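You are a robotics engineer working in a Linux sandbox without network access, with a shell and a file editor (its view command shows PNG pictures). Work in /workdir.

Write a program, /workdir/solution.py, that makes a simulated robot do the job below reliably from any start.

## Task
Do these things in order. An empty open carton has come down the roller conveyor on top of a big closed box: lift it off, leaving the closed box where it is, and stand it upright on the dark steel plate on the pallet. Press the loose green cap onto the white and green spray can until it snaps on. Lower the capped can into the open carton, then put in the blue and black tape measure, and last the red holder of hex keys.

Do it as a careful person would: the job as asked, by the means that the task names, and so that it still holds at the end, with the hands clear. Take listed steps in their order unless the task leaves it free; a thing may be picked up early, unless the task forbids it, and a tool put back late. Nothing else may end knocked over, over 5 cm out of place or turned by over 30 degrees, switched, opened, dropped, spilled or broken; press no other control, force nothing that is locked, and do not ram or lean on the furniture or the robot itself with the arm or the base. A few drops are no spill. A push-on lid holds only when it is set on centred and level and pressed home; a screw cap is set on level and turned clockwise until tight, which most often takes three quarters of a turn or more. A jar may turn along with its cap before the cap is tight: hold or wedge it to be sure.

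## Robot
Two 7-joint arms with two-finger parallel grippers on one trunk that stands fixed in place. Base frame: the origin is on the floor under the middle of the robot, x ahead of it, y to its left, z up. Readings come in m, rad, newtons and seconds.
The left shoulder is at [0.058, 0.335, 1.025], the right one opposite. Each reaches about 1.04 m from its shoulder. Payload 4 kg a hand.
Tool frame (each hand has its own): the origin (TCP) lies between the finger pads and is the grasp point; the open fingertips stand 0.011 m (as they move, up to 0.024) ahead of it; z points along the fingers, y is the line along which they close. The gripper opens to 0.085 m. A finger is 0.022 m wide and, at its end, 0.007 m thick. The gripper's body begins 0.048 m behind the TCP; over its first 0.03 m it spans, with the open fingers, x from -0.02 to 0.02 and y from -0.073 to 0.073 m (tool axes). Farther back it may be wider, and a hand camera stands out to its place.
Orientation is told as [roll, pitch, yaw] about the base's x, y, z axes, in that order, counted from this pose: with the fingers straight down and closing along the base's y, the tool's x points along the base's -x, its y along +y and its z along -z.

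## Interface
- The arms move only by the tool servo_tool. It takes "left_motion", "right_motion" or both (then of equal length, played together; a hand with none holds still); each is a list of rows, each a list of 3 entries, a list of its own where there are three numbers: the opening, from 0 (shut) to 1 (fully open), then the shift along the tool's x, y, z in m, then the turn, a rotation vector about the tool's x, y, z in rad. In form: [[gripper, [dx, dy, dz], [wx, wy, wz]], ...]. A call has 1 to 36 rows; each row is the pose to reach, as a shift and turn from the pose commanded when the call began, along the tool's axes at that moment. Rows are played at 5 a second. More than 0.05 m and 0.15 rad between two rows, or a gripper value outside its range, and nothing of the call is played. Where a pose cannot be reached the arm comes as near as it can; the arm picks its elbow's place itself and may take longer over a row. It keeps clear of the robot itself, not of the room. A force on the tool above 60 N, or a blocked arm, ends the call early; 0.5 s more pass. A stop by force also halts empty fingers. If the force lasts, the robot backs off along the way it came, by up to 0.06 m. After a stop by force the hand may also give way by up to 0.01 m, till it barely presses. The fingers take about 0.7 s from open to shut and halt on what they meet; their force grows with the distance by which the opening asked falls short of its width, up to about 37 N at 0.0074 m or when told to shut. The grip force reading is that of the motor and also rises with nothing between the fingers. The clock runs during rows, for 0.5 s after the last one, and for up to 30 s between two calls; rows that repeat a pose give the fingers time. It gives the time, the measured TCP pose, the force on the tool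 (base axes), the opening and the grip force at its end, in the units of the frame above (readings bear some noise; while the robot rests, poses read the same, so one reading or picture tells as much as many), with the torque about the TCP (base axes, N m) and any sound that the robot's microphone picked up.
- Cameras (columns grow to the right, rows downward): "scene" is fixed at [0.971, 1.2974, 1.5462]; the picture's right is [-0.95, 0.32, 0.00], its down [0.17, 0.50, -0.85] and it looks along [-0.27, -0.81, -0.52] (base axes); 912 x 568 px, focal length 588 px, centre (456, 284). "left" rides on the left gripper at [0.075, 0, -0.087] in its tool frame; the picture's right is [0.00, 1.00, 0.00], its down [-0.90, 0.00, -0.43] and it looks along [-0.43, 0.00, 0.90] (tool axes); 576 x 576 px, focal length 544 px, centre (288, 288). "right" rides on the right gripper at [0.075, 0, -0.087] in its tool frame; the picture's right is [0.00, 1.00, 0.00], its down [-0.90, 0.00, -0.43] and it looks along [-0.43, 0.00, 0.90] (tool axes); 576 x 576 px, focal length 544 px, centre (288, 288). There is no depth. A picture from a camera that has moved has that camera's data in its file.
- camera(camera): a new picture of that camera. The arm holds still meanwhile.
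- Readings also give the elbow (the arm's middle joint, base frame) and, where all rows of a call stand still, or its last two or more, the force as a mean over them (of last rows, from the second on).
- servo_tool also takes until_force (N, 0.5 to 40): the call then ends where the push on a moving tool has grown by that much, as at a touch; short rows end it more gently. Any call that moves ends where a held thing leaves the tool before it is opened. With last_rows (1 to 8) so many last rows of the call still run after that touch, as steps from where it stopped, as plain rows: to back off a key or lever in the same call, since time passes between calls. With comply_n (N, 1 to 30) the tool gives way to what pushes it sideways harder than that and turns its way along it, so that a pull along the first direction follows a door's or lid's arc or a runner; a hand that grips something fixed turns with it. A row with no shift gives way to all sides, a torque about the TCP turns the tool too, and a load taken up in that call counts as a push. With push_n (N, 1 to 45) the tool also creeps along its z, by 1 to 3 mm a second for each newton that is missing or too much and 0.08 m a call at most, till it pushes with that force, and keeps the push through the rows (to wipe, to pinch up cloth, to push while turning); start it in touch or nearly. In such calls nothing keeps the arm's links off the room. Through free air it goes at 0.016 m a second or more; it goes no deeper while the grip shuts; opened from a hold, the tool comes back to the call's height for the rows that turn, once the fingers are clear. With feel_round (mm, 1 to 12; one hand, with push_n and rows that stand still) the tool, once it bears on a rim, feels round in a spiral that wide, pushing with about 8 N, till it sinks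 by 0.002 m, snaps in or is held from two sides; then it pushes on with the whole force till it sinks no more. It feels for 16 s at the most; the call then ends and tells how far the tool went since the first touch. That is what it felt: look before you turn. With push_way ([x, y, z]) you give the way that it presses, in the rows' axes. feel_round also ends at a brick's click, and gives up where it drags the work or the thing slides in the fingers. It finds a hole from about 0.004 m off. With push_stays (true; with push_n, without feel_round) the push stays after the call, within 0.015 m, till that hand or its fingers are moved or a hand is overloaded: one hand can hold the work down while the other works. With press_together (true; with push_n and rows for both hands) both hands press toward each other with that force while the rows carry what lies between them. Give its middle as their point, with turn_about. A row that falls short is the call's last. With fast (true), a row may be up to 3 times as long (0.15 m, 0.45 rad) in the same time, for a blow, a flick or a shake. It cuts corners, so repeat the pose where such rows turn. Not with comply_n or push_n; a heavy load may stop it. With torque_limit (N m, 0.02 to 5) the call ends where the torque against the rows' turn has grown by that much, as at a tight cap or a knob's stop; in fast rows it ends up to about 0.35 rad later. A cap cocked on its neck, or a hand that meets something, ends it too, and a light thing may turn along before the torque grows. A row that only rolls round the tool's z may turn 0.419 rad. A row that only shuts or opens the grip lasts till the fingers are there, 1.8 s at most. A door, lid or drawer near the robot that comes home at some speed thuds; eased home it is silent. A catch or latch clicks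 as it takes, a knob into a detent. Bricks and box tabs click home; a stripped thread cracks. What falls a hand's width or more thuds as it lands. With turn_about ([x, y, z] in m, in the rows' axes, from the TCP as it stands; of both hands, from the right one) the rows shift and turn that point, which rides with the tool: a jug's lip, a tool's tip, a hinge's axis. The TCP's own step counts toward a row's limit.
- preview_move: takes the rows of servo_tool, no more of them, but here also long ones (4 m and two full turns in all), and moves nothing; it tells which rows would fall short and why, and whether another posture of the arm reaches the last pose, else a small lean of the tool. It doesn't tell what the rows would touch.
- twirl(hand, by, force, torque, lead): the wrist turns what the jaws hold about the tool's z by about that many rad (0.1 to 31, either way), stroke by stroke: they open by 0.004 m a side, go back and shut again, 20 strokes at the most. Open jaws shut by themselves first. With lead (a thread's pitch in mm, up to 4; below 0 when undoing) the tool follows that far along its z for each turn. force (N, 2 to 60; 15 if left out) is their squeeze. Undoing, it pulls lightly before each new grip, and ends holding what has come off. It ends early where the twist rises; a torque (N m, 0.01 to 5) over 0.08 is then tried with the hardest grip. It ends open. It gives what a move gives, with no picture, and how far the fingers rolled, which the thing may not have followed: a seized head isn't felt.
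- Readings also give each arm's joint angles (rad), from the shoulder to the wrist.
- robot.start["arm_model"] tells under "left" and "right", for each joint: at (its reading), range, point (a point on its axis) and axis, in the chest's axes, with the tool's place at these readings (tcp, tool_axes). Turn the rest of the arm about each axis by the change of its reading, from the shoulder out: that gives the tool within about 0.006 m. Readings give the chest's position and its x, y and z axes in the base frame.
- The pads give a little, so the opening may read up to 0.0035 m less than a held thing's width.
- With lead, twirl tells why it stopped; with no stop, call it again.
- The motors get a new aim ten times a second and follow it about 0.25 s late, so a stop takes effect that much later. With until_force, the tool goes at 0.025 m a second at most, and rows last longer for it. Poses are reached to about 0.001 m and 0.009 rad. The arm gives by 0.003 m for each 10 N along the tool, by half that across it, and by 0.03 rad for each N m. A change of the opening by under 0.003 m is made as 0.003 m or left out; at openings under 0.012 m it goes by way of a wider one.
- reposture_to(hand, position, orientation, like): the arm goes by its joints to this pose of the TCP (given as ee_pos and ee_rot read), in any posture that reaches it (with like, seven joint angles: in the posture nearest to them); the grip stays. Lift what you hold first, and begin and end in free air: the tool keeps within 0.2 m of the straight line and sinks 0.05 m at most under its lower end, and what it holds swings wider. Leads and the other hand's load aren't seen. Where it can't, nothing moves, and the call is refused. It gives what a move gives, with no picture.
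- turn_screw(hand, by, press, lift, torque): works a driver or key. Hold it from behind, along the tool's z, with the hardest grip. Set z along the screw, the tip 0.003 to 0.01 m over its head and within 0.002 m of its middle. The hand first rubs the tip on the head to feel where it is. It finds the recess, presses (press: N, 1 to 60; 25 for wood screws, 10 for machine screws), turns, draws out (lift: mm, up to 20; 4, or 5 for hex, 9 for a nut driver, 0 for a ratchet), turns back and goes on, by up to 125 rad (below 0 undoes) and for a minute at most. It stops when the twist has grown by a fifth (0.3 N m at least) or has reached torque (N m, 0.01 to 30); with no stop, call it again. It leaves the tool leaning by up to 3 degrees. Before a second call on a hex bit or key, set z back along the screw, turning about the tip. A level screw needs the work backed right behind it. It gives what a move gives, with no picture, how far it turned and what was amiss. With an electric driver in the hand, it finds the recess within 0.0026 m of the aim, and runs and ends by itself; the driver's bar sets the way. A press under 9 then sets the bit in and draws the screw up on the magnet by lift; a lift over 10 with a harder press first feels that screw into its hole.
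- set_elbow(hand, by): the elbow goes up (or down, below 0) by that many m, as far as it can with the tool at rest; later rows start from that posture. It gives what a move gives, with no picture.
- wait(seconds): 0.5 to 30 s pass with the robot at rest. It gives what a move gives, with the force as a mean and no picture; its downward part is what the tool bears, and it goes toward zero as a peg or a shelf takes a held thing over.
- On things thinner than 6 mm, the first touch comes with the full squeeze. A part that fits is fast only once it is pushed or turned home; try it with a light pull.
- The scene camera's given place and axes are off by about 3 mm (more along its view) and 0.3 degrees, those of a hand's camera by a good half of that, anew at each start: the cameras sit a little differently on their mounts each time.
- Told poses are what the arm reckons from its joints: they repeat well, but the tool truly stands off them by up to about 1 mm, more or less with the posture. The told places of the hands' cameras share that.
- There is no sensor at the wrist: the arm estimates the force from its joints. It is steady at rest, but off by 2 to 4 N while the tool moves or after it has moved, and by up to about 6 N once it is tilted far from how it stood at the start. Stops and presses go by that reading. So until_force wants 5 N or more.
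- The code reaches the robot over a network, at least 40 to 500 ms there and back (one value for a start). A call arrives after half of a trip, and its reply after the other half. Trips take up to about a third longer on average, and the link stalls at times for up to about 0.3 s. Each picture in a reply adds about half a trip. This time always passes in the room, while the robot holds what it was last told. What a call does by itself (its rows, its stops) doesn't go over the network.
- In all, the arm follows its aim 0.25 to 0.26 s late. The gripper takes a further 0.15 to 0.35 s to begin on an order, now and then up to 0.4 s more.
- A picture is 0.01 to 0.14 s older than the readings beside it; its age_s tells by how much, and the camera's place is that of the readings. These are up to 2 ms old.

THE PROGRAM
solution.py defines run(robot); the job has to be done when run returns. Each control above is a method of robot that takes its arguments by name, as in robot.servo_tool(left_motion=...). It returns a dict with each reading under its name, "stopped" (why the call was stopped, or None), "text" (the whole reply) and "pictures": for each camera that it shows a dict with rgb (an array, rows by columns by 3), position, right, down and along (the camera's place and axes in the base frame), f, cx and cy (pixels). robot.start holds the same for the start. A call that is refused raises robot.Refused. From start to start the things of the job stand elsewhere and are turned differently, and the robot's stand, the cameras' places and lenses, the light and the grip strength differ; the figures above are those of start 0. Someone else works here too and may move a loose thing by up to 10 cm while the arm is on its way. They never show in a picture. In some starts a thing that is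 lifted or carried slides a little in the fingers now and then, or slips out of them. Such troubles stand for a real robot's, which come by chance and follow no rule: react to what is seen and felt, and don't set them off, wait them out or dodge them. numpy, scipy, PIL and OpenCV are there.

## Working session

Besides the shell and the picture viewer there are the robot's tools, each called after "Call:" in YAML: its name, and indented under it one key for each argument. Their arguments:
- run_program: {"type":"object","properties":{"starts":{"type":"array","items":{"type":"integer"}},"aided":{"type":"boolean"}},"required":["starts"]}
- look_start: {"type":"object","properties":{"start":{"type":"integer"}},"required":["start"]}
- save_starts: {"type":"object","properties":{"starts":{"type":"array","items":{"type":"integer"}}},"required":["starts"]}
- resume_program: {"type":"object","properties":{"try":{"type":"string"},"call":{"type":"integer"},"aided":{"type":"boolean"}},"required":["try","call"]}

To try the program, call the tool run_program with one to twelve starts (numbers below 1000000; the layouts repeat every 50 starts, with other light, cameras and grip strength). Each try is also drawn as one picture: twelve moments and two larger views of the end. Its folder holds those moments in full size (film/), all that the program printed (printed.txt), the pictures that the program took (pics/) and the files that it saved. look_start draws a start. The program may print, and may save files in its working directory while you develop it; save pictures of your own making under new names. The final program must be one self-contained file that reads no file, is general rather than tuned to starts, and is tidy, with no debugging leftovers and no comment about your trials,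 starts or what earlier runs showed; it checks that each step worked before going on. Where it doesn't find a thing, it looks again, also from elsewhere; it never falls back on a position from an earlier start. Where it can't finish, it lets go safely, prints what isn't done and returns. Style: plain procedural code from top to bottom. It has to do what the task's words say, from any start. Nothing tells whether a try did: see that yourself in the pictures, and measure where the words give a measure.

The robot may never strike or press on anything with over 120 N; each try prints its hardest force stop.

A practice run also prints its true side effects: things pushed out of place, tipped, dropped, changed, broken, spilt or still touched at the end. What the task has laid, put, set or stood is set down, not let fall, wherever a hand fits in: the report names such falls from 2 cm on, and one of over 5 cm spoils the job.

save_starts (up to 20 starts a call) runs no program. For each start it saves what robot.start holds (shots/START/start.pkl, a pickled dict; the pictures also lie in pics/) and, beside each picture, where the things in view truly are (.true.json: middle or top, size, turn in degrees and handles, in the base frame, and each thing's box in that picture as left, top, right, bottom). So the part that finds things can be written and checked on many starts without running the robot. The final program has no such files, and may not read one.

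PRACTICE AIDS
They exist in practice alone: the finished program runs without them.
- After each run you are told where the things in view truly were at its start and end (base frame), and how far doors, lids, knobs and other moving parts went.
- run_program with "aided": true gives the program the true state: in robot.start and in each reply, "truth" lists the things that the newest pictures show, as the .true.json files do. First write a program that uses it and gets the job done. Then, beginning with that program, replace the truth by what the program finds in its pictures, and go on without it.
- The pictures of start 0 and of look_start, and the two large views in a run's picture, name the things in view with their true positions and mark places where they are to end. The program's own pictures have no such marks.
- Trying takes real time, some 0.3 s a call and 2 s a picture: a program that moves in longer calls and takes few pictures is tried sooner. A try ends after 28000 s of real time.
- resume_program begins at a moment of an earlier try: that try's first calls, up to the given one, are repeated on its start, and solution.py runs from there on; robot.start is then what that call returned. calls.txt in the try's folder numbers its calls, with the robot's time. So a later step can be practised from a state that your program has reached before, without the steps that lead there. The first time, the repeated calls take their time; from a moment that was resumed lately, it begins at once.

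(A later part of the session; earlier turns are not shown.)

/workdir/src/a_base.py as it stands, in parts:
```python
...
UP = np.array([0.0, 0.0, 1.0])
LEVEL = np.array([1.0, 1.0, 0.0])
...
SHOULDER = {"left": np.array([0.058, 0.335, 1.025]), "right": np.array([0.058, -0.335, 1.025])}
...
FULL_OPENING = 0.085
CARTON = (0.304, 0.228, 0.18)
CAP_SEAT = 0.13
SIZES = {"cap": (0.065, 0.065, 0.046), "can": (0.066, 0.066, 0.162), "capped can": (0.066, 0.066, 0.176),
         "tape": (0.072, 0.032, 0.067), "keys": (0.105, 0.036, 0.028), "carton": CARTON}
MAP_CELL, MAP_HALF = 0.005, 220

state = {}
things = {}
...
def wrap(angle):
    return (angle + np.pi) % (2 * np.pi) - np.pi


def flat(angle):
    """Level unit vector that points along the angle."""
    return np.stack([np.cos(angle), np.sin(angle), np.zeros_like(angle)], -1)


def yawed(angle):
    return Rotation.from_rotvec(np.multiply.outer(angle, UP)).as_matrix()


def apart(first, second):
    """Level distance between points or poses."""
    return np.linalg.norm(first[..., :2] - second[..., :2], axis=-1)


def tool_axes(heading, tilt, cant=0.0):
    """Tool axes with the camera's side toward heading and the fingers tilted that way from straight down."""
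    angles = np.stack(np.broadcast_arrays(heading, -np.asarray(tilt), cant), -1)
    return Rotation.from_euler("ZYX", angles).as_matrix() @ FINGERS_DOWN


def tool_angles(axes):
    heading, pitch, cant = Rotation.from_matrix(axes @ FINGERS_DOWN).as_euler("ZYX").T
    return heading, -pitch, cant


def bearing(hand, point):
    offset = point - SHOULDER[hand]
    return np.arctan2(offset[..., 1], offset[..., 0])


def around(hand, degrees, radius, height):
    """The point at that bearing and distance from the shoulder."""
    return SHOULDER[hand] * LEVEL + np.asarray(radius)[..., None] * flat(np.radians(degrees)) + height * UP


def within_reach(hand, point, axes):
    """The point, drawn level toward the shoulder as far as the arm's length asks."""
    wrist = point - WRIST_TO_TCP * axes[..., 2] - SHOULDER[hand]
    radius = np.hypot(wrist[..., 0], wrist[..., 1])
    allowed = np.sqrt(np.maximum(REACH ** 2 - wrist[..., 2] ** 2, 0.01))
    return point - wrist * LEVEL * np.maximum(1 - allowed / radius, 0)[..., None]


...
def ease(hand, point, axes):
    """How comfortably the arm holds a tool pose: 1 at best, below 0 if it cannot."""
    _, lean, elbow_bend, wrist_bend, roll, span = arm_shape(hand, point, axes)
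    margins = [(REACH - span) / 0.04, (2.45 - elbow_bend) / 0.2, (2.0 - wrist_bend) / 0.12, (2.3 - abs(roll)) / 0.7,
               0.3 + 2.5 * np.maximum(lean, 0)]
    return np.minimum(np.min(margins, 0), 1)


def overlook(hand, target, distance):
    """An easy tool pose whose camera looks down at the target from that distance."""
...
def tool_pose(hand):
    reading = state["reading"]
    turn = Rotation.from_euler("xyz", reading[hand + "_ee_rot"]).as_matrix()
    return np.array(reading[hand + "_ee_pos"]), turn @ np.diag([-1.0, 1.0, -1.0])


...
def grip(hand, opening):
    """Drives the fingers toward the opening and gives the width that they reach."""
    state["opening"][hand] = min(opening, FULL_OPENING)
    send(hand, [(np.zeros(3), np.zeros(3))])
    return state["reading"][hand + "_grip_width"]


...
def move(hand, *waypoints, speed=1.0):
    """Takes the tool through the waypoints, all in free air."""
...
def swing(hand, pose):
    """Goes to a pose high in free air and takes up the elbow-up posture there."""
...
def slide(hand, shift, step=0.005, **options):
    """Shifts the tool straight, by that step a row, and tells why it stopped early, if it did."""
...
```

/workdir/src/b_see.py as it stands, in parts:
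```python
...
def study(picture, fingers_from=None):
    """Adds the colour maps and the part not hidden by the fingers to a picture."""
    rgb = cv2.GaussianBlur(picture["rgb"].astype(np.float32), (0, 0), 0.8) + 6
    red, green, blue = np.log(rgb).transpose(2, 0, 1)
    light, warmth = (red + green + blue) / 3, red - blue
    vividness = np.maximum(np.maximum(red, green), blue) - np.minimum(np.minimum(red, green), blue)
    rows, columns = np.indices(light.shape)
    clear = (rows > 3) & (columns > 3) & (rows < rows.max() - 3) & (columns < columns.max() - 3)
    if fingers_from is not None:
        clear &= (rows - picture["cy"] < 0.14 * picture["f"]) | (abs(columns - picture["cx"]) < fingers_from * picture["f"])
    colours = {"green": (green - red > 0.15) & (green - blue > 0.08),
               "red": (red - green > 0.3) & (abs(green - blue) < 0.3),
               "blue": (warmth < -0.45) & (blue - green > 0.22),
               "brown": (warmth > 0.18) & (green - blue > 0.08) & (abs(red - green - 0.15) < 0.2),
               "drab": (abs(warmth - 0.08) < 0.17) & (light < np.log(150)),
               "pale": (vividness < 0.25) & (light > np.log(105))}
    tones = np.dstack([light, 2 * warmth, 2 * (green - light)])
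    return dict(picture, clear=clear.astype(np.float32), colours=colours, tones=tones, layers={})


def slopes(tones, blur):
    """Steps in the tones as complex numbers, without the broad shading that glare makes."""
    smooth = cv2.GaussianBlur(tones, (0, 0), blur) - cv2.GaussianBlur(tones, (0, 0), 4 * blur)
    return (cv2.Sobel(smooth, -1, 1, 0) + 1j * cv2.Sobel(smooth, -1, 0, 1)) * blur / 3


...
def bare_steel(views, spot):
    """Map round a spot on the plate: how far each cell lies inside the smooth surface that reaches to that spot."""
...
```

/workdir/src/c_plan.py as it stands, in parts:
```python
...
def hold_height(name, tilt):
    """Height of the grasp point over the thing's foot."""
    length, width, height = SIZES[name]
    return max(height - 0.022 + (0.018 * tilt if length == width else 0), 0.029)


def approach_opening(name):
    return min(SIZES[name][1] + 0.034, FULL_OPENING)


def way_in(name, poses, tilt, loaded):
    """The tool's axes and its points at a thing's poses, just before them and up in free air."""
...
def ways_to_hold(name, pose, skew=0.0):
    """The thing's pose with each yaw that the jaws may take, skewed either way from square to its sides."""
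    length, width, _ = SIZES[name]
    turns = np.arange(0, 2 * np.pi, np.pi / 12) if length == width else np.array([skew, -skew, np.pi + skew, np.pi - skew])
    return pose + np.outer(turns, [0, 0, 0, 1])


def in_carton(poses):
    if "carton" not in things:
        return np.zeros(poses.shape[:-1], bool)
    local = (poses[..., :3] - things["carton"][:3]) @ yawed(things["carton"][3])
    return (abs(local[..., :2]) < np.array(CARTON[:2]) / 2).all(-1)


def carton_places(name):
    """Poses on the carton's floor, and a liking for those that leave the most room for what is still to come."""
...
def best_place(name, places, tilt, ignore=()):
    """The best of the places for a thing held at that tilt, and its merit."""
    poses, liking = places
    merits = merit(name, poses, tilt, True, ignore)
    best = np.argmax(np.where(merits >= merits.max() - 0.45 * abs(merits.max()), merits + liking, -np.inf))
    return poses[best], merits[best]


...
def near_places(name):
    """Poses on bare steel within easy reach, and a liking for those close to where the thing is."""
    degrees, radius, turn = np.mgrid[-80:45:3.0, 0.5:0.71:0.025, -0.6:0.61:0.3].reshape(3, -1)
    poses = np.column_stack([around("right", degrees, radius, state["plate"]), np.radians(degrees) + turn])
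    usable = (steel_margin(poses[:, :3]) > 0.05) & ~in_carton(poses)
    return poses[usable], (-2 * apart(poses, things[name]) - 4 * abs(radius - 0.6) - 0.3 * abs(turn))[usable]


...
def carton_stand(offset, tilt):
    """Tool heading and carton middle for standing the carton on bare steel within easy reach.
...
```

```bash
cd /workdir && cat > src/d_job.py <<'E'


# ---------------------------------------------------------------- keeping track of things

def look(hand):
    picture = state["robot"].camera(camera=hand)["pictures"][hand]
    return study(picture, fingers_from=4 * state["reading"][hand + "_grip_width"] - 0.03)


def remember(name, pose):
    """Stores a pose, with the one of its two equal yaws that is nearer to the last."""
    if name in things:
        pose[3] = things[name][3] + wrap(2 * (pose[3] - things[name][3])) / 2
    things[name] = pose


def notice(view, name, within=np.inf, heights=None):
    """Looks for a thing in the view, at most that far from where it was, and tells whether it is there."""
    def allowed(points):
        usable = apart(points, things[name]) < within if name in things else apart(points, np.zeros(2)) < 1.4
        for other in things.keys() - {name, "carton"}:
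            usable &= apart(points, things[other]) > 0.03
        return usable & on_plate(points) if heights is None else usable

    pose, fit = detect(view, name, [state["plate"]] if heights is None else heights, allowed)
    if fit >= GOOD_FIT[name]:
        remember(name, pose)
    return fit >= GOOD_FIT[name]


def refit(views, name, pose, least, rise=0.0):
    """The thing's pose, refined close to the given one even where much of it is out of sight; None if it isn't there."""
    length, width, _ = SIZES[name]
    spread = np.array([0.004, 0.004, rise, 0.03 * (length > width)])
    poses, _ = polish(views, name, np.tile(pose, (3, 1)), spread, 0.002, least, 6)
    poses, fits = polish(views, name, poses, spread / 3, 0.001, least)
    return poses[fits.argmax()] if fits.max() >= GOOD_FIT[name] else None


def on_plate(points):
    centre, margins = state["steel"]
    cells = np.argwhere(margins > 0)[:, ::-1] - MAP_HALF
    corners = cv2.convexHull(np.vstack([cells, [0, 0]]).astype(np.int32))[:, 0] * MAP_CELL + centre[:2]
    ways = flat(np.linspace(0, 2 * np.pi, 36))[:, :2].T
    return (points[:, :2] @ ways < (corners @ ways).max(0) + 0.1).all(1)


def look_over(target, distance):
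    move("right", overlook("right", target, distance))
    return look("right")


def find(name):
    """Looks for a thing on the plate: where it was last seen, and then all round."""
    if name in things and notice(look_over(things[name][:3] + SIZES[name][2] / 2 * UP, 0.48), name):
        return
    for degrees, radius in NEAR_LOOKS + SURVEY_LOOKS + FAR_LOOKS:
        swing("right", overlook("right", around("right", degrees, radius, state["plate"] + 0.05), 0.52))
        if notice(look("right"), name):
            return
    raise Mishap(f"the {name} is nowhere to be seen")


def survey():
    """Finds the plate's height, its bare part and the things on it."""
    views, fits = [], []
    for degrees, radius in SURVEY_LOOKS:
        swing("right", overlook("right", around("right", degrees, radius, PLATE_HEIGHTS.mean()), 0.63))
        views.append(look("right"))
    for degrees, radius in [(None, None)] + NEAR_LOOKS + FAR_LOOKS:
        if degrees is not None:
            swing("right", overlook("right", around("right", degrees, radius, PLATE_HEIGHTS.mean()), 0.55))
            views.append(look("right"))
        fits += [detect(view, "cap", PLATE_HEIGHTS, lambda points: apart(points, np.zeros(2)) < 1.4) for view in views[len(fits):]]
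        best = np.argmax([fit for _, fit in fits])
        if fits[best][1] >= GOOD_FIT["cap"]:
            break
    else:
        raise Mishap("the cap is nowhere to be seen")
    things["cap"] = fits[best][0]
    state["plate"] = things["cap"][2]
    state["steel"] = things["cap"][:3], bare_steel(views, things["cap"][:3])
    for name in ("keys", "tape", "can"):
        if not any(notice(view, name) for view in views):
            find(name)


# ---------------------------------------------------------------- the carton

def wall_hold(carton, heading, reach_in, tilt):
    """Tool pose astride the middle of the wall that lies reach_in to the right of the carton's middle, seen along heading."""
    depth = min(0.024, 0.048 * np.cos(tilt) - 0.02 * np.sin(tilt) - 0.01)
    return carton[:3] + (reach_in + 0.004) * flat(heading - np.pi / 2) + (CARTON[2] - depth) * UP, tool_axes(heading, tilt)


def drawn_back(hand, pose, distance):
    point, axes = pose
    return within_reach(hand, point - distance * axes[:, 2], axes), axes


def close_on_wall(hand, pose):
    """Slides the open fingers down over a wall of the carton and shuts them."""
    move(hand, drawn_back(hand, pose, 0.065), speed=0.6)
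    stopped = slide(hand, pose[0] - tool_pose(hand)[0], until_force=8)
    if (stopped and np.linalg.norm(pose[0] - tool_pose(hand)[0]) > 0.012) or not 0.004 < grip(hand, 0) < 0.03:
        leave_wall(hand)
        raise Mishap(f"the {hand} hand missed the carton's wall")


def leave_wall(hand):
    grip(hand, 0.06)
    move(hand, drawn_back(hand, tool_pose(hand), 0.1), speed=0.6)


def holds_wall(hand):
    return state["opening"][hand] == 0 and state["reading"][hand + "_grip_width"] > 0.004


def rest_pose(hand, degrees):
    return around(hand, degrees, 0.46, 1.2), tool_axes(np.radians(degrees), 0.1)


def find_carton():
    looks = [around("left", degrees, radius, CARTON_HEIGHTS.mean() + CARTON[2]) for degrees, radius in CARTON_LOOKS]
    if "carton" in things:
        looks.insert(0, things["carton"][:3] + CARTON[2] * UP)
    for target in looks:
        for _ in range(2):
            swing("left", overlook("left", target, 0.58))
            if not notice(look("left"), "carton", heights=CARTON_HEIGHTS):
                break
            if apart(things["carton"], target) < 0.12:
                return
            target = things["carton"][:3] + CARTON[2] * UP
    raise Mishap("the carton is nowhere to be seen")


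def lift_carton():
    """The left hand takes the carton by its near wall and brings it before the chest."""
    if not holds_wall("left"):
        grip("left", 0.06)
        find_carton()
        toward = bearing("left", things["carton"][:3])
        things["carton"][3] = toward + wrap(2 * (things["carton"][3] - toward)) / 2
        holds = {tilt: wall_hold(things["carton"], things["carton"][3] - np.pi / 2, CARTON[0] / 2, tilt)
                 for tilt in np.radians([30, 34, 38, 42])}
        tilt = max(holds, key=lambda tilt: min(ease("left", *holds[tilt]), 0.4) - 0.1 * tilt)
        swing("left", drawn_back("left", holds[tilt], 0.2))
        move("left", drawn_back("left", holds[tilt], 0.12))
        carton = refit([look("left")], "carton", things["carton"], 0.12)
        if carton is None:
            raise Mishap("the carton is no longer where it was")
        close_on_wall("left", wall_hold(carton, carton[3] - np.pi / 2, CARTON[0] / 2, tilt))
        point, axes = tool_pose("left")
        state["carton in hand"] = (carton[:3] - point) @ yawed(tool_angles(axes)[0])
        clear = point + 0.03 * UP + 0.01 * flat(carton[3] - np.pi / 2)
        raised = clear + 0.17 * UP + 0.02 * flat(carton[3] - np.pi / 2) - np.outer(np.arange(0, 0.3, 0.02), flat(carton[3]))
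        raised = raised[np.argmax(np.minimum(ease("left", raised, np.tile(axes, (len(raised), 1, 1))), 0.2))]
        move("left", (clear, axes), speed=0.3)
        move("left", (raised, axes), speed=0.6)
    point, axes = tool_pose("left")
    tilt = tool_angles(axes)[1]
    height = state["plate"] + SIZES["can"][2] + 0.05 - state["carton in hand"][2]
    move("left", (around("left", -10, 0.4, point[2]), tool_axes(np.radians(-70), tilt)),
         (HANDOVER + height * UP, tool_axes(-np.pi / 2, tilt)), speed=0.7)
    if not holds_wall("left"):
        raise Mishap("the carton left the hand")


def carton_in(hand):
    """Pose of the carton that the hand holds."""
    point, axes = tool_pose(hand)
    heading = tool_angles(axes)[0]
    return np.append(point + yawed(heading) @ state["carton in hand"], heading + np.pi / 2 * (hand == "left"))


def hand_over():
    """The right hand takes the carton by a long wall and the left hand lets go."""
    if not holds_wall("left"):
        raise Mishap("the carton left the hand")
    carton = carton_in("left")
    grip("right", 0.07)
    hold = wall_hold(carton, carton[3], CARTON[1] / 2, RIGHT_WALL_TILT)
    move("right", drawn_back("right", hold, 0.17))
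    seen = refit([look("right")], "carton", carton, 0.12, rise=0.003)
    carton = carton if seen is None else seen
    close_on_wall("right", wall_hold(carton, carton[3], CARTON[1] / 2, RIGHT_WALL_TILT))
    point, axes = tool_pose("right")
    state["carton in hand"] = (carton[:3] - point) @ yawed(tool_angles(axes)[0])
    leave_wall("left")
    move("left", rest_pose("left", 45))


def stand_carton():
    """The right hand stands the carton on the plate."""
    if holds_wall("right"):
        offset = -state["carton in hand"]
        heading, middle = carton_stand(offset, RIGHT_WALL_TILT)
        things["carton"] = np.append(middle, heading)
        point, axes = middle + yawed(heading) @ offset, tool_axes(heading, RIGHT_WALL_TILT)
        move("right", (point + (SIZES["can"][2] + 0.05) * UP, axes), (point + 0.05 * UP, axes), speed=0.7)
        slide("right", -0.08 * UP, step=0.004, until_force=6)
        if abs(tool_pose("right")[0][2] - point[2]) > 0.028:
            raise Mishap("the carton did not come to rest on the plate")
        leave_wall("right")
    grip("right", FULL_OPENING)
    rise()
    check_carton()


def check_carton():
    """Looks at the carton on the plate."""
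    for distance in (0.45, 0.55):
        view = look_over(things["carton"][:3] + CARTON[2] * UP, distance)
        if notice(view, "carton", heights=state["plate"] + np.array([-0.015, 0.015])):
            things["carton"][2] = state["plate"]
            return view
    raise Mishap("the carton does not stand upright on the plate")


# ---------------------------------------------------------------- the things on the plate

def held():
    """Name of the thing between the right fingers, if any."""
    if state["held"] and state["reading"]["right_grip_width"] < state["opening"]["right"] + 0.0005:
        state["held"] = None
    return state["held"]


def rise():
    """Takes the right hand straight up until it and its load are over everything on the plate."""
    point, axes = tool_pose("right")
    height = state["plate"] + CARTON[2] + 0.035 + (hold_height(held(), 0) if held() else 0.035)
    if point[2] < height:
        move("right", (within_reach("right", point * LEVEL + height * UP, axes), axes), speed=0.7)


def take(name, turn, tilt):
    """Picks a thing up, after making sure from high up and from close by that it is still there."""
    planned = things[name].copy()
    grip("right", FULL_OPENING if abs(np.sin(turn)) > 0.1 else approach_opening(name))
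    for stage in ("above", "ready"):
        axes, goal, ready, above = way_in(name, things[name] + [0, 0, 0, turn], tilt, False)
        move("right", (above if stage == "above" else ready, axes))
        view = look("right")
        pose = refit([view], name, things[name], 0.6, rise=0.002 * (name == "cap" and stage == "ready"))
        if pose is None or apart(pose, planned) > 0.02:
            raise Mishap(f"the {name} is no longer where it was")
        things[name] = pose
    if name == "cap":
        set_plate_height(things[name][2])
    axes, goal, ready, above = way_in(name, things[name] + [0, 0, 0, turn], tilt, False)
    move("right", (ready, axes))
    stopped = slide("right", goal - tool_pose("right")[0], until_force=8)
    if stopped and np.linalg.norm(goal - tool_pose("right")[0]) > 0.008:
        raise Mishap(f"the fingers met something on their way to the {name}")
    width = grip("right", CAP_GRIP if name == "cap" else 0)
    if not -0.01 < width - SIZES[name][1] < 0.012 + 0.03 * abs(np.sin(turn)) * (SIZES[name][0] > SIZES[name][1]):
        grip("right", approach_opening(name))
        raise Mishap(f"the fingers did not close on the {name}")
    state["held"], state["tilt"] = name, tilt
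    axes, goal, ready, above = way_in(name, things[name] + [0, 0, 0, turn], tilt, True)
    move("right", (ready, axes), speed=0.4)
    move("right", (above, axes), speed=0.7)
    if not held():
        raise Mishap(f"the {name} left the hand")


def set_plate_height(height):
    state["plate"] = height
    for pose in things.values():
        pose[2] = height


def let_go(name):
    grip("right", state["reading"]["right_grip_width"] + 0.014)
    state["held"] = None


def set_down(name, places):
    """Lowers the held thing onto the best of the places until it rests there, and lets go."""
    pose, worth = best_place(name, places, state["tilt"])
    if worth <= 0:
        raise Mishap(f"no room for the {name}")
    axes, goal, ready, above = way_in(name, pose, state["tilt"], True)
    move("right", (above, axes), (ready, axes), speed=0.7)
    slide("right", goal - ready + 0.012 * UP, until_force=7)
    if tool_pose("right")[0][2] < goal[2] + 0.014:
        slide("right", -0.03 * UP, step=0.002, until_force=5)
    if not held():
        raise Mishap(f"the {name} left the hand")
    if tool_pose("right")[0][2] > goal[2] + 0.018:
        raise Mishap(f"the {name} met something on its way down")
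    let_go(name)
    remember(name, pose)
    move("right", (ready, axes), (above, axes), speed=0.6)


def cap_can():
    """Presses the cap onto the can until it snaps."""
    if not held():
        if state["doubt"]:
            find("cap")
            find("can")
        seats = ways_to_hold("cap", things["can"] + [0, 0, CAP_SEAT, 0])
        turn, tilt, worth = best_hold("cap", (seats, np.zeros(len(seats))), TILTS, ignore=["can"])
        if worth <= 0:
            raise Mishap("no way to bring the cap to the can")
        take("cap", turn, tilt)
    tilt = state["tilt"]
    for _ in range(3):
        aimed = things["can"].copy()
        seats = ways_to_hold("cap", aimed + [0, 0, CAP_SEAT, 0])
        axes = tool_axes(best_place("cap", (seats, np.zeros(len(seats))), tilt, ["can"])[0][3], tilt)
        lookout = aimed[:3] + SIZES["can"][2] * UP - axes @ [0.042 - 0.01 * tilt, 0, 0.11 + 0.06 * tilt]
        move("right", (within_reach("right", lookout, axes), axes), speed=0.8)
        view = look("right")
        cap = refit([view], "cap", np.append(tool_pose("right")[0] - hold_height("cap", tilt) * UP, 0), 0.25, rise=0.002)
        if cap is None:
            raise Mishap("the cap does not sit right in the fingers")
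        view = beyond_load(view)
        can = refit([view], "can", aimed, 0.6)
        if can is not None:
            things["can"] = can
            break
        move("right", overlook("right", aimed[:3] + 0.08 * UP - 0.1 * flat(bearing("right", aimed[:3])), 0.5))
        notice(beyond_load(look("right")), "can")
    else:
        raise Mishap("the can is no longer where it was")
    home = tool_pose("right")[0] + can[:3] + CAP_SEAT * UP - cap[:3]
    move("right", (home + 0.05 * UP, axes), speed=0.6)
    if slide("right", home + 0.012 * UP - tool_pose("right")[0], until_force=7):
        raise Mishap("the cap met the can too early")
    grip("right", 0)
    slide("right", -0.03 * UP, step=0.001, until_force=22)
    if "snap" not in str(state["reading"].get("heard")):
        raise Mishap("the cap did not snap on")
    grip("right", FULL_OPENING)
    state["held"] = None
    things["capped can"] = things.pop("can")
    del things["cap"]
    rise()


def pack(name):
    """Puts a thing into the carton; one that lies awkwardly far off is first brought nearer."""
    if not held():
        if state["doubt"]:
            find(name)
        if in_carton(things[name]):
            return
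        turn, tilt, worth = best_hold(name, carton_places(name), TILTS)
        if worth < 0.25 and apart(things[name], SHOULDER["right"]) > 0.68 or worth <= 0:
            turn, tilt, worth = best_hold(name, near_places(name), FAR_TILTS, SKEWS)
            if worth <= 0:
                raise Mishap(f"the {name} is out of reach")
            take(name, turn, tilt)
            set_down(name, near_places(name))
            find(name)
            turn, tilt, worth = best_hold(name, carton_places(name), TILTS)
        take(name, turn, tilt)
    set_down(name, carton_places(name))
    grip("right", FULL_OPENING)
    view = check_carton()
    if not notice(view, name, 0.04, heights=[state["plate"] + 0.004]) or not in_carton(things[name]):
        raise Mishap(f"the {name} is not to be seen in the carton")


def attempt(step, *arguments):
    """Does a step, starting it afresh after a mishap; tells whether it was done."""
    state["doubt"] = False
    for _ in range(ATTEMPTS):
        try:
            if state["doubt"] and step not in (survey, lift_carton, hand_over):
                rise()
            step(*arguments)
            return True
        except Mishap as mishap:
            print(mishap)
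            state["doubt"] = True
    return False


def free_arms():
    """Turns both wrists away from their stops, with the left hand out of the right one's way."""
    move("left", rest_pose("left", 25))
    point, axes = tool_pose("right")
    move("right", (around("right", 10, 0.44, 1.19), tool_axes(np.radians(10), 0.0)))


def run(robot):
    state.update(robot=robot, reading=robot.start, opening={"left": FULL_OPENING, "right": FULL_OPENING}, held=None)
    things.clear()
    steps = [("freeing the arms", free_arms), ("looking over the plate", survey), ("lifting the carton", lift_carton),
             ("handing it over", hand_over), ("standing it on the plate", stand_carton), ("capping the can", cap_can),
             ("packing the can", pack, "capped can"), ("packing the tape measure", pack, "tape"),
             ("packing the hex keys", pack, "keys")]
    for number, (_, step, *arguments) in enumerate(steps):
        if not attempt(step, *arguments):
            print("Not done:", ", ".join(entry[0] for entry in steps[number:]))
            return
    print("All done.")
E
python3 - <<'E'
s=open('/workdir/src/a_base.py').read()
s=s.replace('''MAP_CELL, MAP_HALF = 0.005, 220
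''','''GOOD_FIT = {"cap": 0.35, "can": 0.28, "capped can": 0.35, "tape": 0.28, "keys": 0.28, "carton": 0.28}
MAP_CELL, MAP_HALF = 0.005, 220

# Foot heights to be searched, and where to look, as (degrees, distance) from the shoulder.
PLATE_HEIGHTS = np.arange(0.62, 0.87, 0.04)
CARTON_HEIGHTS = np.arange(0.7, 1.0, 0.03)
SURVEY_LOOKS = [(25, 0.65), (-5, 0.65), (-35, 0.6), (-65, 0.55)]
NEAR_LOOKS = [(-40, 0.35), (0, 0.4), (-80, 0.4)]
FAR_LOOKS = [(20, 0.9), (-5, 0.9), (-30, 0.9)]
CARTON_LOOKS = [(15, 0.82), (62, 0.58), (40, 0.7), (75, 0.45), (75, 0.75), (0, 0.65)]

HANDOVER = np.array([0.42, 0.0, 0.0])
RIGHT_WALL_TILT = np.radians(20)
TILTS, FAR_TILTS, SKEWS = (0, 8, 15, 22, 30, 38, 45), (15, 30, 38, 45, 52, 60), (0, 20, 40)
CAP_GRIP = 0.062
ATTEMPTS = 4
''')
open('/workdir/src/a_base.py','w').write(s)
s=open('/workdir/src/b_see.py').read()
s=s.replace('rows - picture["cy"] < 0.14 * picture["f"]','rows - picture["cy"] < (0.5 - fingers_from) * 0.35 * picture["f"] * 0 + 0.08 * picture["f"]').replace('(0.5 - fingers_from) * 0.35 * picture["f"] * 0 + ','')
s=s.replace('''def slopes(''','''def beyond_load(view):
    """The view without the part that a thing between the fingers hides."""
    clear = view["clear"].copy()
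    clear[int(view["cy"] - 0.11 * view["f"]):, int(view["cx"] - 0.33 * view["f"]):int(view["cx"] + 0.33 * view["f"])] = 0
    return dict(view, clear=clear, layers={})


def slopes(''')
open('/workdir/src/b_see.py','w').write(s)
E
cat > src/z_dev.py <<'E'


# ---- development logging
import pickle as _pk, traceback as _tb
_NM={'cap':'lid','can':'chain lube can','capped can':'chain lube can','tape':'tape measure','keys':'hex key set','carton':'open cardboard box'}
_T={}; _PICS=[]
def _log(*a):
    open('log.txt','a').write('%6.1f '%state['reading'].get('time',0)+' '.join(str(np.round(x,3)) if isinstance(x,(np.ndarray,float,np.floating)) else str(x) for x in a)+'\n')
def _err(name,pose):
    t=_T.get(_NM[name])
    if pose is None or t is None: return ''
    z=t['foot_top_z'][0]; return 'err %s yaw %.0f tilt %s'%(np.round((pose[:3]-[*t['centre'][:2],z])*1000,1),np.degrees(wrap(2*(pose[3]-np.radians(t['yaw']))))/2*(SIZES[name][0]>SIZES[name][1]),t.get('tilt'))
class _Robot:
    def __init__(s,r): s.r=r; s.start=r.start; s.Refused=r.Refused; s.n=0
    def __getattr__(s,k):
        def f(**kw):
            try: r=getattr(s.r,k)(**kw)
            except s.r.Refused as e: _log('REFUSED',k,e); raise
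            s.n+=1
            if k=='camera':
                _T.clear(); _T.update({t['name']:t for t in r.get('truth',[])}); p=r['pictures'][kw['camera']]
                _PICS.append((s.n,kw['camera'],{a:b for a,b in p.items() if a!='rgb'},cv2.imencode('.png',p['rgb'])[1],r.get('truth'),state['reading'][kw['camera']+'_grip_width']))
                _log('#%d'%s.n,'PIC',kw['camera'])
            else:
                h=kw.get('hand') or ('left' if 'left_motion' in kw else 'right'); state['reading']=r
                _log('#%d'%s.n,k[:5],h[0],len(kw.get(h+'_motion',[])),np.array(r[h+'_ee_pos']),'w%.4f'%r[h+'_grip_width'],'F',np.round(r[h+'_contact_force']),'q',np.round(r[h+'_joint angles'],1),r.get('heard') or '',r['stopped'] or '')
            return r
        return f
_detect,_polish,_refit,_run,_best_hold,_best_place,_attempt=detect,polish,refit,run,best_hold,best_place,attempt
def detect(view,name,heights,allowed):
    pose,fit=_detect(view,name,heights,allowed)
    if pose is not None: _log('   detect',name,'%.2f'%fit,pose,_err(name,pose))
    return pose,fit
def polish(*a,**k):
    r=_polish(*a,**k); state['_last']=(r[0][r[1].argmax()],r[1].max()); return r
def refit(views,name,*a,**k):
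    r=_refit(views,name,*a,**k); pose,fit=state['_last']; _log('   refit',name,'%.2f'%fit,pose,_err(name,pose)); return r
def best_hold(name,*a,**k):
    r=_best_hold(name,*a,**k); _log('   hold',name,'turn %.0f tilt %.0f worth %.2f'%(np.degrees(r[0]),np.degrees(r[1]),r[2])); return r
def attempt(step,*a):
    _log('STEP',step.__name__,*a); return _attempt(step,*a)
_Mishap=Mishap
class Mishap(_Mishap):
    def __init__(s,m): super().__init__(m); _log('MISHAP',m)
def run(robot):
    try: _run(_Robot(robot))
    except Exception: print(_tb.format_exc()[-600:]); _log(_tb.format_exc())
    _pk.dump(_PICS,open('pics.pkl','wb'))
E
cat > build.sh <<'E'
#!/bin/sh
cd /workdir
if [ "$1" = final ]; then cat src/a_base.py src/b_see.py src/c_plan.py src/d_job.py > solution.py
else cat src/a_base.py src/b_see.py src/c_plan.py src/d_job.py src/z_dev.py $1 > solution.py; fi
python3 -c "import ast;ast.parse(open('solution.py').read())" && wc -l solution.py
E
chmod +x build.sh && ./build.sh
```

```text
1014 solution.py
```

Call:
run_program:
  starts: [0,17,22]
  aided: true

```text
start 0: the program ran to its end; ended at 284 s after 129 calls; force stops 1, the hardest at 60 N; side effects: none; picture: runs/013_start0/film.png
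truly, at the start (base frame, m): open cardboard box middle [0.922, 0.478, 0.93], turned -135.0 degrees; steel plate top [0.63, -0.912, 0.728], turned -135.0 degrees; chain lube can middle [0.424, -0.376, 0.809], turned 140.0 degrees; tape measure middle [0.712, -0.416, 0.761], turned -97.0 degrees; hex key set middle [0.508, -0.457, 0.742], turned 40.0 degrees; cardboard box middle [0.926, 0.477, 0.695], turned -135.0 degrees
truly, at the end (base frame, m): open cardboard box middle [0.289, -0.825, 0.818], turned 89.0 degrees; steel plate top [0.63, -0.912, 0.728], turned -135.0 degrees; chain lube can middle [0.268, -0.73, 0.815], turned 51.0 degrees; tape measure middle [0.263, -0.845, 0.767], turned 179.0 degrees; hex key set middle [0.325, -0.897, 0.748], turned 179.0 degrees; cardboard box middle [0.921, 0.473, 0.695], turned -135.0 degrees; lid middle [0.268, -0.73, 0.887], turned 121.0 degrees
the left arm did not get through: stopped in row 2 (left hand): the force on the tool passed its limit at 60 N (the readings are from after the stop); the commanded pose is now the measured one
All done.

start 17: the program ran to its end; ended at 271 s after 117 calls; force stops 0; side effects: none; picture: runs/013_start17/film.png
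truly, at the start (base frame, m): open cardboard box middle [0.264, 0.99, 0.93], turned -90.0 degrees; steel plate top [1.04, -0.2, 0.728], turned -90.0 degrees; chain lube can middle [0.623, 0.036, 0.809], turned -21.0 degrees; tape measure middle [0.762, 0.024, 0.761], turned -8.0 degrees; hex key set middle [0.74, -0.07, 0.742], turned -151.0 degrees; cardboard box middle [0.267, 0.992, 0.695], turned -90.0 degrees
truly, at the end (base frame, m): open cardboard box middle [0.648, -0.451, 0.818], turned 89.0 degrees; steel plate top [1.04, -0.2, 0.728], turned -90.0 degrees; chain lube can middle [0.589, -0.388, 0.815], turned -51.0 degrees; tape measure middle [0.691, -0.442, 0.767], turned 43.0 degrees; hex key set middle [0.627, -0.513, 0.748], turned 179.0 degrees; cardboard box middle [0.267, 0.992, 0.695], turned -90.0 degrees; lid middle [0.589, -0.388, 0.887], turned -136.0 degrees
All done.

start 22: the program ran to its end; ended at 270 s after 114 calls; force stops 0; side effects: none; picture: runs/013_start22/film.png
truly, at the start (base frame, m): open cardboard box middle [0.922, 0.478, 0.93], turned -135.0 degrees; steel plate top [0.629, -0.912, 0.728], turned -135.0 degrees; chain lube can middle [0.443, -0.353, 0.809], turned -167.0 degrees; tape measure middle [0.713, -0.497, 0.761], turned -77.0 degrees; hex key set middle [0.535, -0.479, 0.742], turned 20.0 degrees; cardboard box middle [0.926, 0.477, 0.695], turned -135.0 degrees
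truly, at the end (base frame, m): open cardboard box middle [0.289, -0.826, 0.818], turned 89.0 degrees; steel plate top [0.629, -0.912, 0.728], turned -135.0 degrees; chain lube can middle [0.264, -0.73, 0.815], turned 102.0 degrees; tape measure middle [0.31, -0.813, 0.767], turned -91.0 degrees; hex key set middle [0.259, -0.884, 0.748], turned -1.0 degrees; cardboard box middle [0.926, 0.477, 0.695], turned -135.0 degrees; lid middle [0.264, -0.73, 0.887], turned 123.0 degrees
All done.
```

```bash
cd /workdir && sed -e 's/  */ /g' runs/013_start0/log.txt | cut -c1-170 | head -62
```

```text
 0.0 STEP free_arms
 4.8 #1 servo l 21 [0.475 0.529 1.2 ] w0.0852 F [ 0. 2. -1.] q [-0.6 0.3 -0.3 1. 0.1 1.7 -0.1] 
 10.1 #2 servo r 23 [ 0.492 -0.26 1.191] w0.0852 F [ 1. -0. -0.] q [ 0.4 0.3 0.4 1. -0.1 1.8 0.1] 
 10.1 STEP survey
 12.2 #3 repos r 0 [ 0.587 -0.088 1.255] w0.0852 F [ 1. -2. -0.] q [ 0.4 0.3 -0. 0.9 0. 1.4 0. ] 
 12.2 #4 PIC right
 14.8 #5 repos r 0 [ 0.639 -0.386 1.256] w0.0852 F [ 1. -1. 0.] q [-0.1 0.3 0. 0.9 -0. 1.4 0. ] 
 14.8 #6 PIC right
 17.4 #7 repos r 0 [ 0.517 -0.657 1.258] w0.0852 F [-1. -1. 2.] q [-0.6 0.3 0. 0.9 -0. 1.5 0. ] 
 17.4 #8 PIC right
 19.9 #9 repos r 0 [ 0.285 -0.822 1.26 ] w0.0852 F [0. 2. 1.] q [-1.1 0.3 0. 0.9 -0. 1.5 0. ] 
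 19.9 #10 PIC right
 19.9 detect cap 0.66 [ 0.575 -0.261 0.73 0. ] 
 19.9 detect cap 0.64 [ 0.575 -0.265 0.731 0. ] 
 19.9 detect keys 0.47 [ 0.507 -0.459 0.73 0.701] err [-0.6 -1.9 2. ] yaw 0 tilt 0
 19.9 detect tape 0.27 [ 0.475 -0.185 0.73 0.896] err [-237.4 231.4 2. ] yaw -32 tilt 1
 19.9 detect tape 0.43 [ 0.712 -0.418 0.73 1.437] err [-0.4 -1.8 2. ] yaw -1 tilt 1
 19.9 detect can 0.09 [ 0.761 -0.264 0.73 0. ] err [336.7 111.9 2. ] yaw 0 tilt 0
 19.9 detect can 0.24 [ 0.426 -0.378 0.73 0. ] err [ 1.8 -1.9 2. ] yaw 0 tilt 0
 19.9 detect can 0.11 [ 0.439 -0.41 0.73 0. ] err [ 15.3 -33.7 2. ] yaw 0 tilt 0
 19.9 detect can 0.02 [ 0.576 -0.888 0.73 0. ] err [ 151.7 -512.5 2. ] yaw 0 tilt 0
 26.2 #11 repos r 0 [ 0.412 -0.631 1.175] w0.0852 F [ 2. -0. 0.] q [-0.7 0.3 0. 1.1 -0. 1.6 0. ] 
 26.2 #12 PIC right
 26.2 detect can 0.08 [ 0.432 -0.435 0.73 0. ] err [ 7.6 -58.7 2. ] yaw 0 tilt 0
 29.7 #13 repos r 0 [ 0.548 -0.334 1.18 ] w0.0852 F [ 2. -3. 2.] q [-0. 0.3 -0. 1. 0. 1.6 0. ] 
 29.7 #14 PIC right
 29.7 detect can 0.51 [ 0.425 -0.377 0.73 0. ] err [ 1.3 -1.3 2. ] yaw 0 tilt 0
 29.7 STEP lift_carton
 31.7 #15 servo l 1 [0.475 0.53 1.2 ] w0.0604 F [ 1. -0. -0.] q [-0.6 0.3 -0.3 1. 0.1 1.7 -0.1] 
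 34.0 #16 repos l 0 [0.612 0.483 1.43 ] w0.0604 F [ 1. 5. -2.] q [-0.3 0.2 -0. 0.8 -0. 1.2 0. ] 
 34.0 #17 PIC left
 34.0 detect carton 0.35 [0.907 0.474 0.682 0.787] err [ -15.3 -3.8 -158.4] yaw 0 tilt 0
 39.7 #18 repos l 0 [0.727 0.434 1.019] w0.0648 F [2. 2. 6.] q [-0.5 0.8 -0.3 1. -0.3 1.2 1.2] 
 40.9 #19 servo l 2 [0.757 0.43 1.006] w0.0665 F [-3. 0. 7.] q [-0.4 0.8 -0.2 1. -0.3 1. 1.2] stopped in row 2 (left hand): the force on the tool passed its limit at 60 N
 40.9 MISHAP the left arm did not get through: stopped in row 2 (left hand): the force on the tool passed its limit at 60 N (the readings are from after the stop); the co
 42.4 #20 servo l 1 [0.757 0.43 1.007] w0.0653 F [-3. 0. 7.] q [-0.4 0.8 -0.2 1. -0.3 1. 1.2] 
 43.9 #21 repos l 0 [0.758 0.435 1.022] w0.0612 F [-1. 1. -1.] q [-0.4 0.7 -0.2 1. -0.3 1. 1.1] stopped (left hand): the held thing left the tool; the commanded pose is n
 43.9 #22 PIC left
 43.9 detect carton 0.23 [0.863 0.441 0.651 2.236] err [ -62.6 -3.1 -188.9] yaw -87 tilt 0
 48.7 #23 repos l 0 [0.612 0.483 1.43 ] w0.0595 F [ 1. 5. -0.] q [-0.2 0.1 0. 0.8 -0. 1.2 0. ] 
 48.7 #24 PIC left
 48.7 detect carton 0.48 [0.925 0.445 0.842 0.61 ] err [-0.5 -0.1 1.8] yaw -0 tilt 0
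 52.4 #25 repos l 0 [0.66 0.482 1.408] w0.0595 F [-0. 3. -2.] q [-0.6 0.3 -0.3 0.8 -0.4 1.2 0.5] 
 52.4 #26 PIC left
 52.4 detect carton 0.48 [0.927 0.446 0.84 0.606] err [2.3 0.8 0.2] yaw -0 tilt 0
 56.4 #27 repos l 0 [0.709 0.437 1.168] w0.0595 F [-1. 1. -2.] q [-0.5 0.8 -0.3 0.3 -0.4 1.8 1.2] 
 57.7 #28 servo l 3 [0.761 0.412 1.102] w0.0595 F [-1. 1. -3.] q [-0.4 1. -0.3 0.3 -0.3 1.6 1.2] 
 57.7 #29 PIC left
 57.7 refit carton 0.49 [0.925 0.445 0.84 0.604] err [-0.2 -0.2 0.2] yaw -0 tilt 0
 59.3 #30 servo l 3 [0.775 0.386 1.055] w0.0595 F [-2. 2. -2.] q [-0.4 0.9 -0.3 0.5 -0.3 1.5 1.2] 
 62.6 #31 servo l 13 [0.796 0.356 1.001] w0.0595 F [-1. 1. -1.] q [-0.3 1. -0.3 0.6 -0.3 1.3 1.2] 
 64.4 #32 servo l 1 [0.796 0.356 1.001] w0.0161 F [ 0. 0. -2.] q [-0.3 1. -0.3 0.6 -0.3 1.3 1.2] 
 65.8 #33 servo l 3 [0.802 0.348 1.03 ] w0.0161 F [-1. 2. -4.] q [-0.3 1. -0.3 0.5 -0.3 1.4 1.2] 
 68.0 #34 servo l 8 [0.714 0.263 1.201] w0.0161 F [-0. 1. -5.] q [-0.2 0.7 -0.3 0.5 -0.3 1.6 0.9] 
 72.5 #35 servo l 19 [ 4.210e-01 -1.000e-03 1.102e+00] w0.0161 F [-1. -0. -3.] q [-0. 0.3 -0.6 1.6 -0.4 1.1 1.2] 
 72.5 STEP hand_over
 73.7 #36 servo r 1 [ 0.549 -0.335 1.18 ] w0.0703 F [-2. -0. 1.] q [-0. 0.3 -0. 1. 0. 1.6 0. ] 
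 76.3 #37 servo r 6 [ 0.519 -0.12 1.257] w0.0703 F [ 1. -0. 2.] q [ 0.5 0.3 -0.1 0.9 0.2 1.7 -0.5] 
 76.3 #38 PIC right
 76.3 refit carton 0.63 [ 0.577 -0.005 0.938 -0.009] err [-1. -2.7 -2.5] yaw -0 tilt 0
 78.3 #39 servo r 5 [ 0.554 -0.122 1.156] w0.0703 F [-1. -0. 2.] q [ 0.4 0.3 -0.1 1.2 0.2 1.3 -0.6] 
 82.5 #40 servo r 14 [ 0.576 -0.121 1.094] w0.0703 F [ 1. 0. -0.] q [ 0.4 0.4 -0.1 1.3 0.2 1.2 -0.6] 
```

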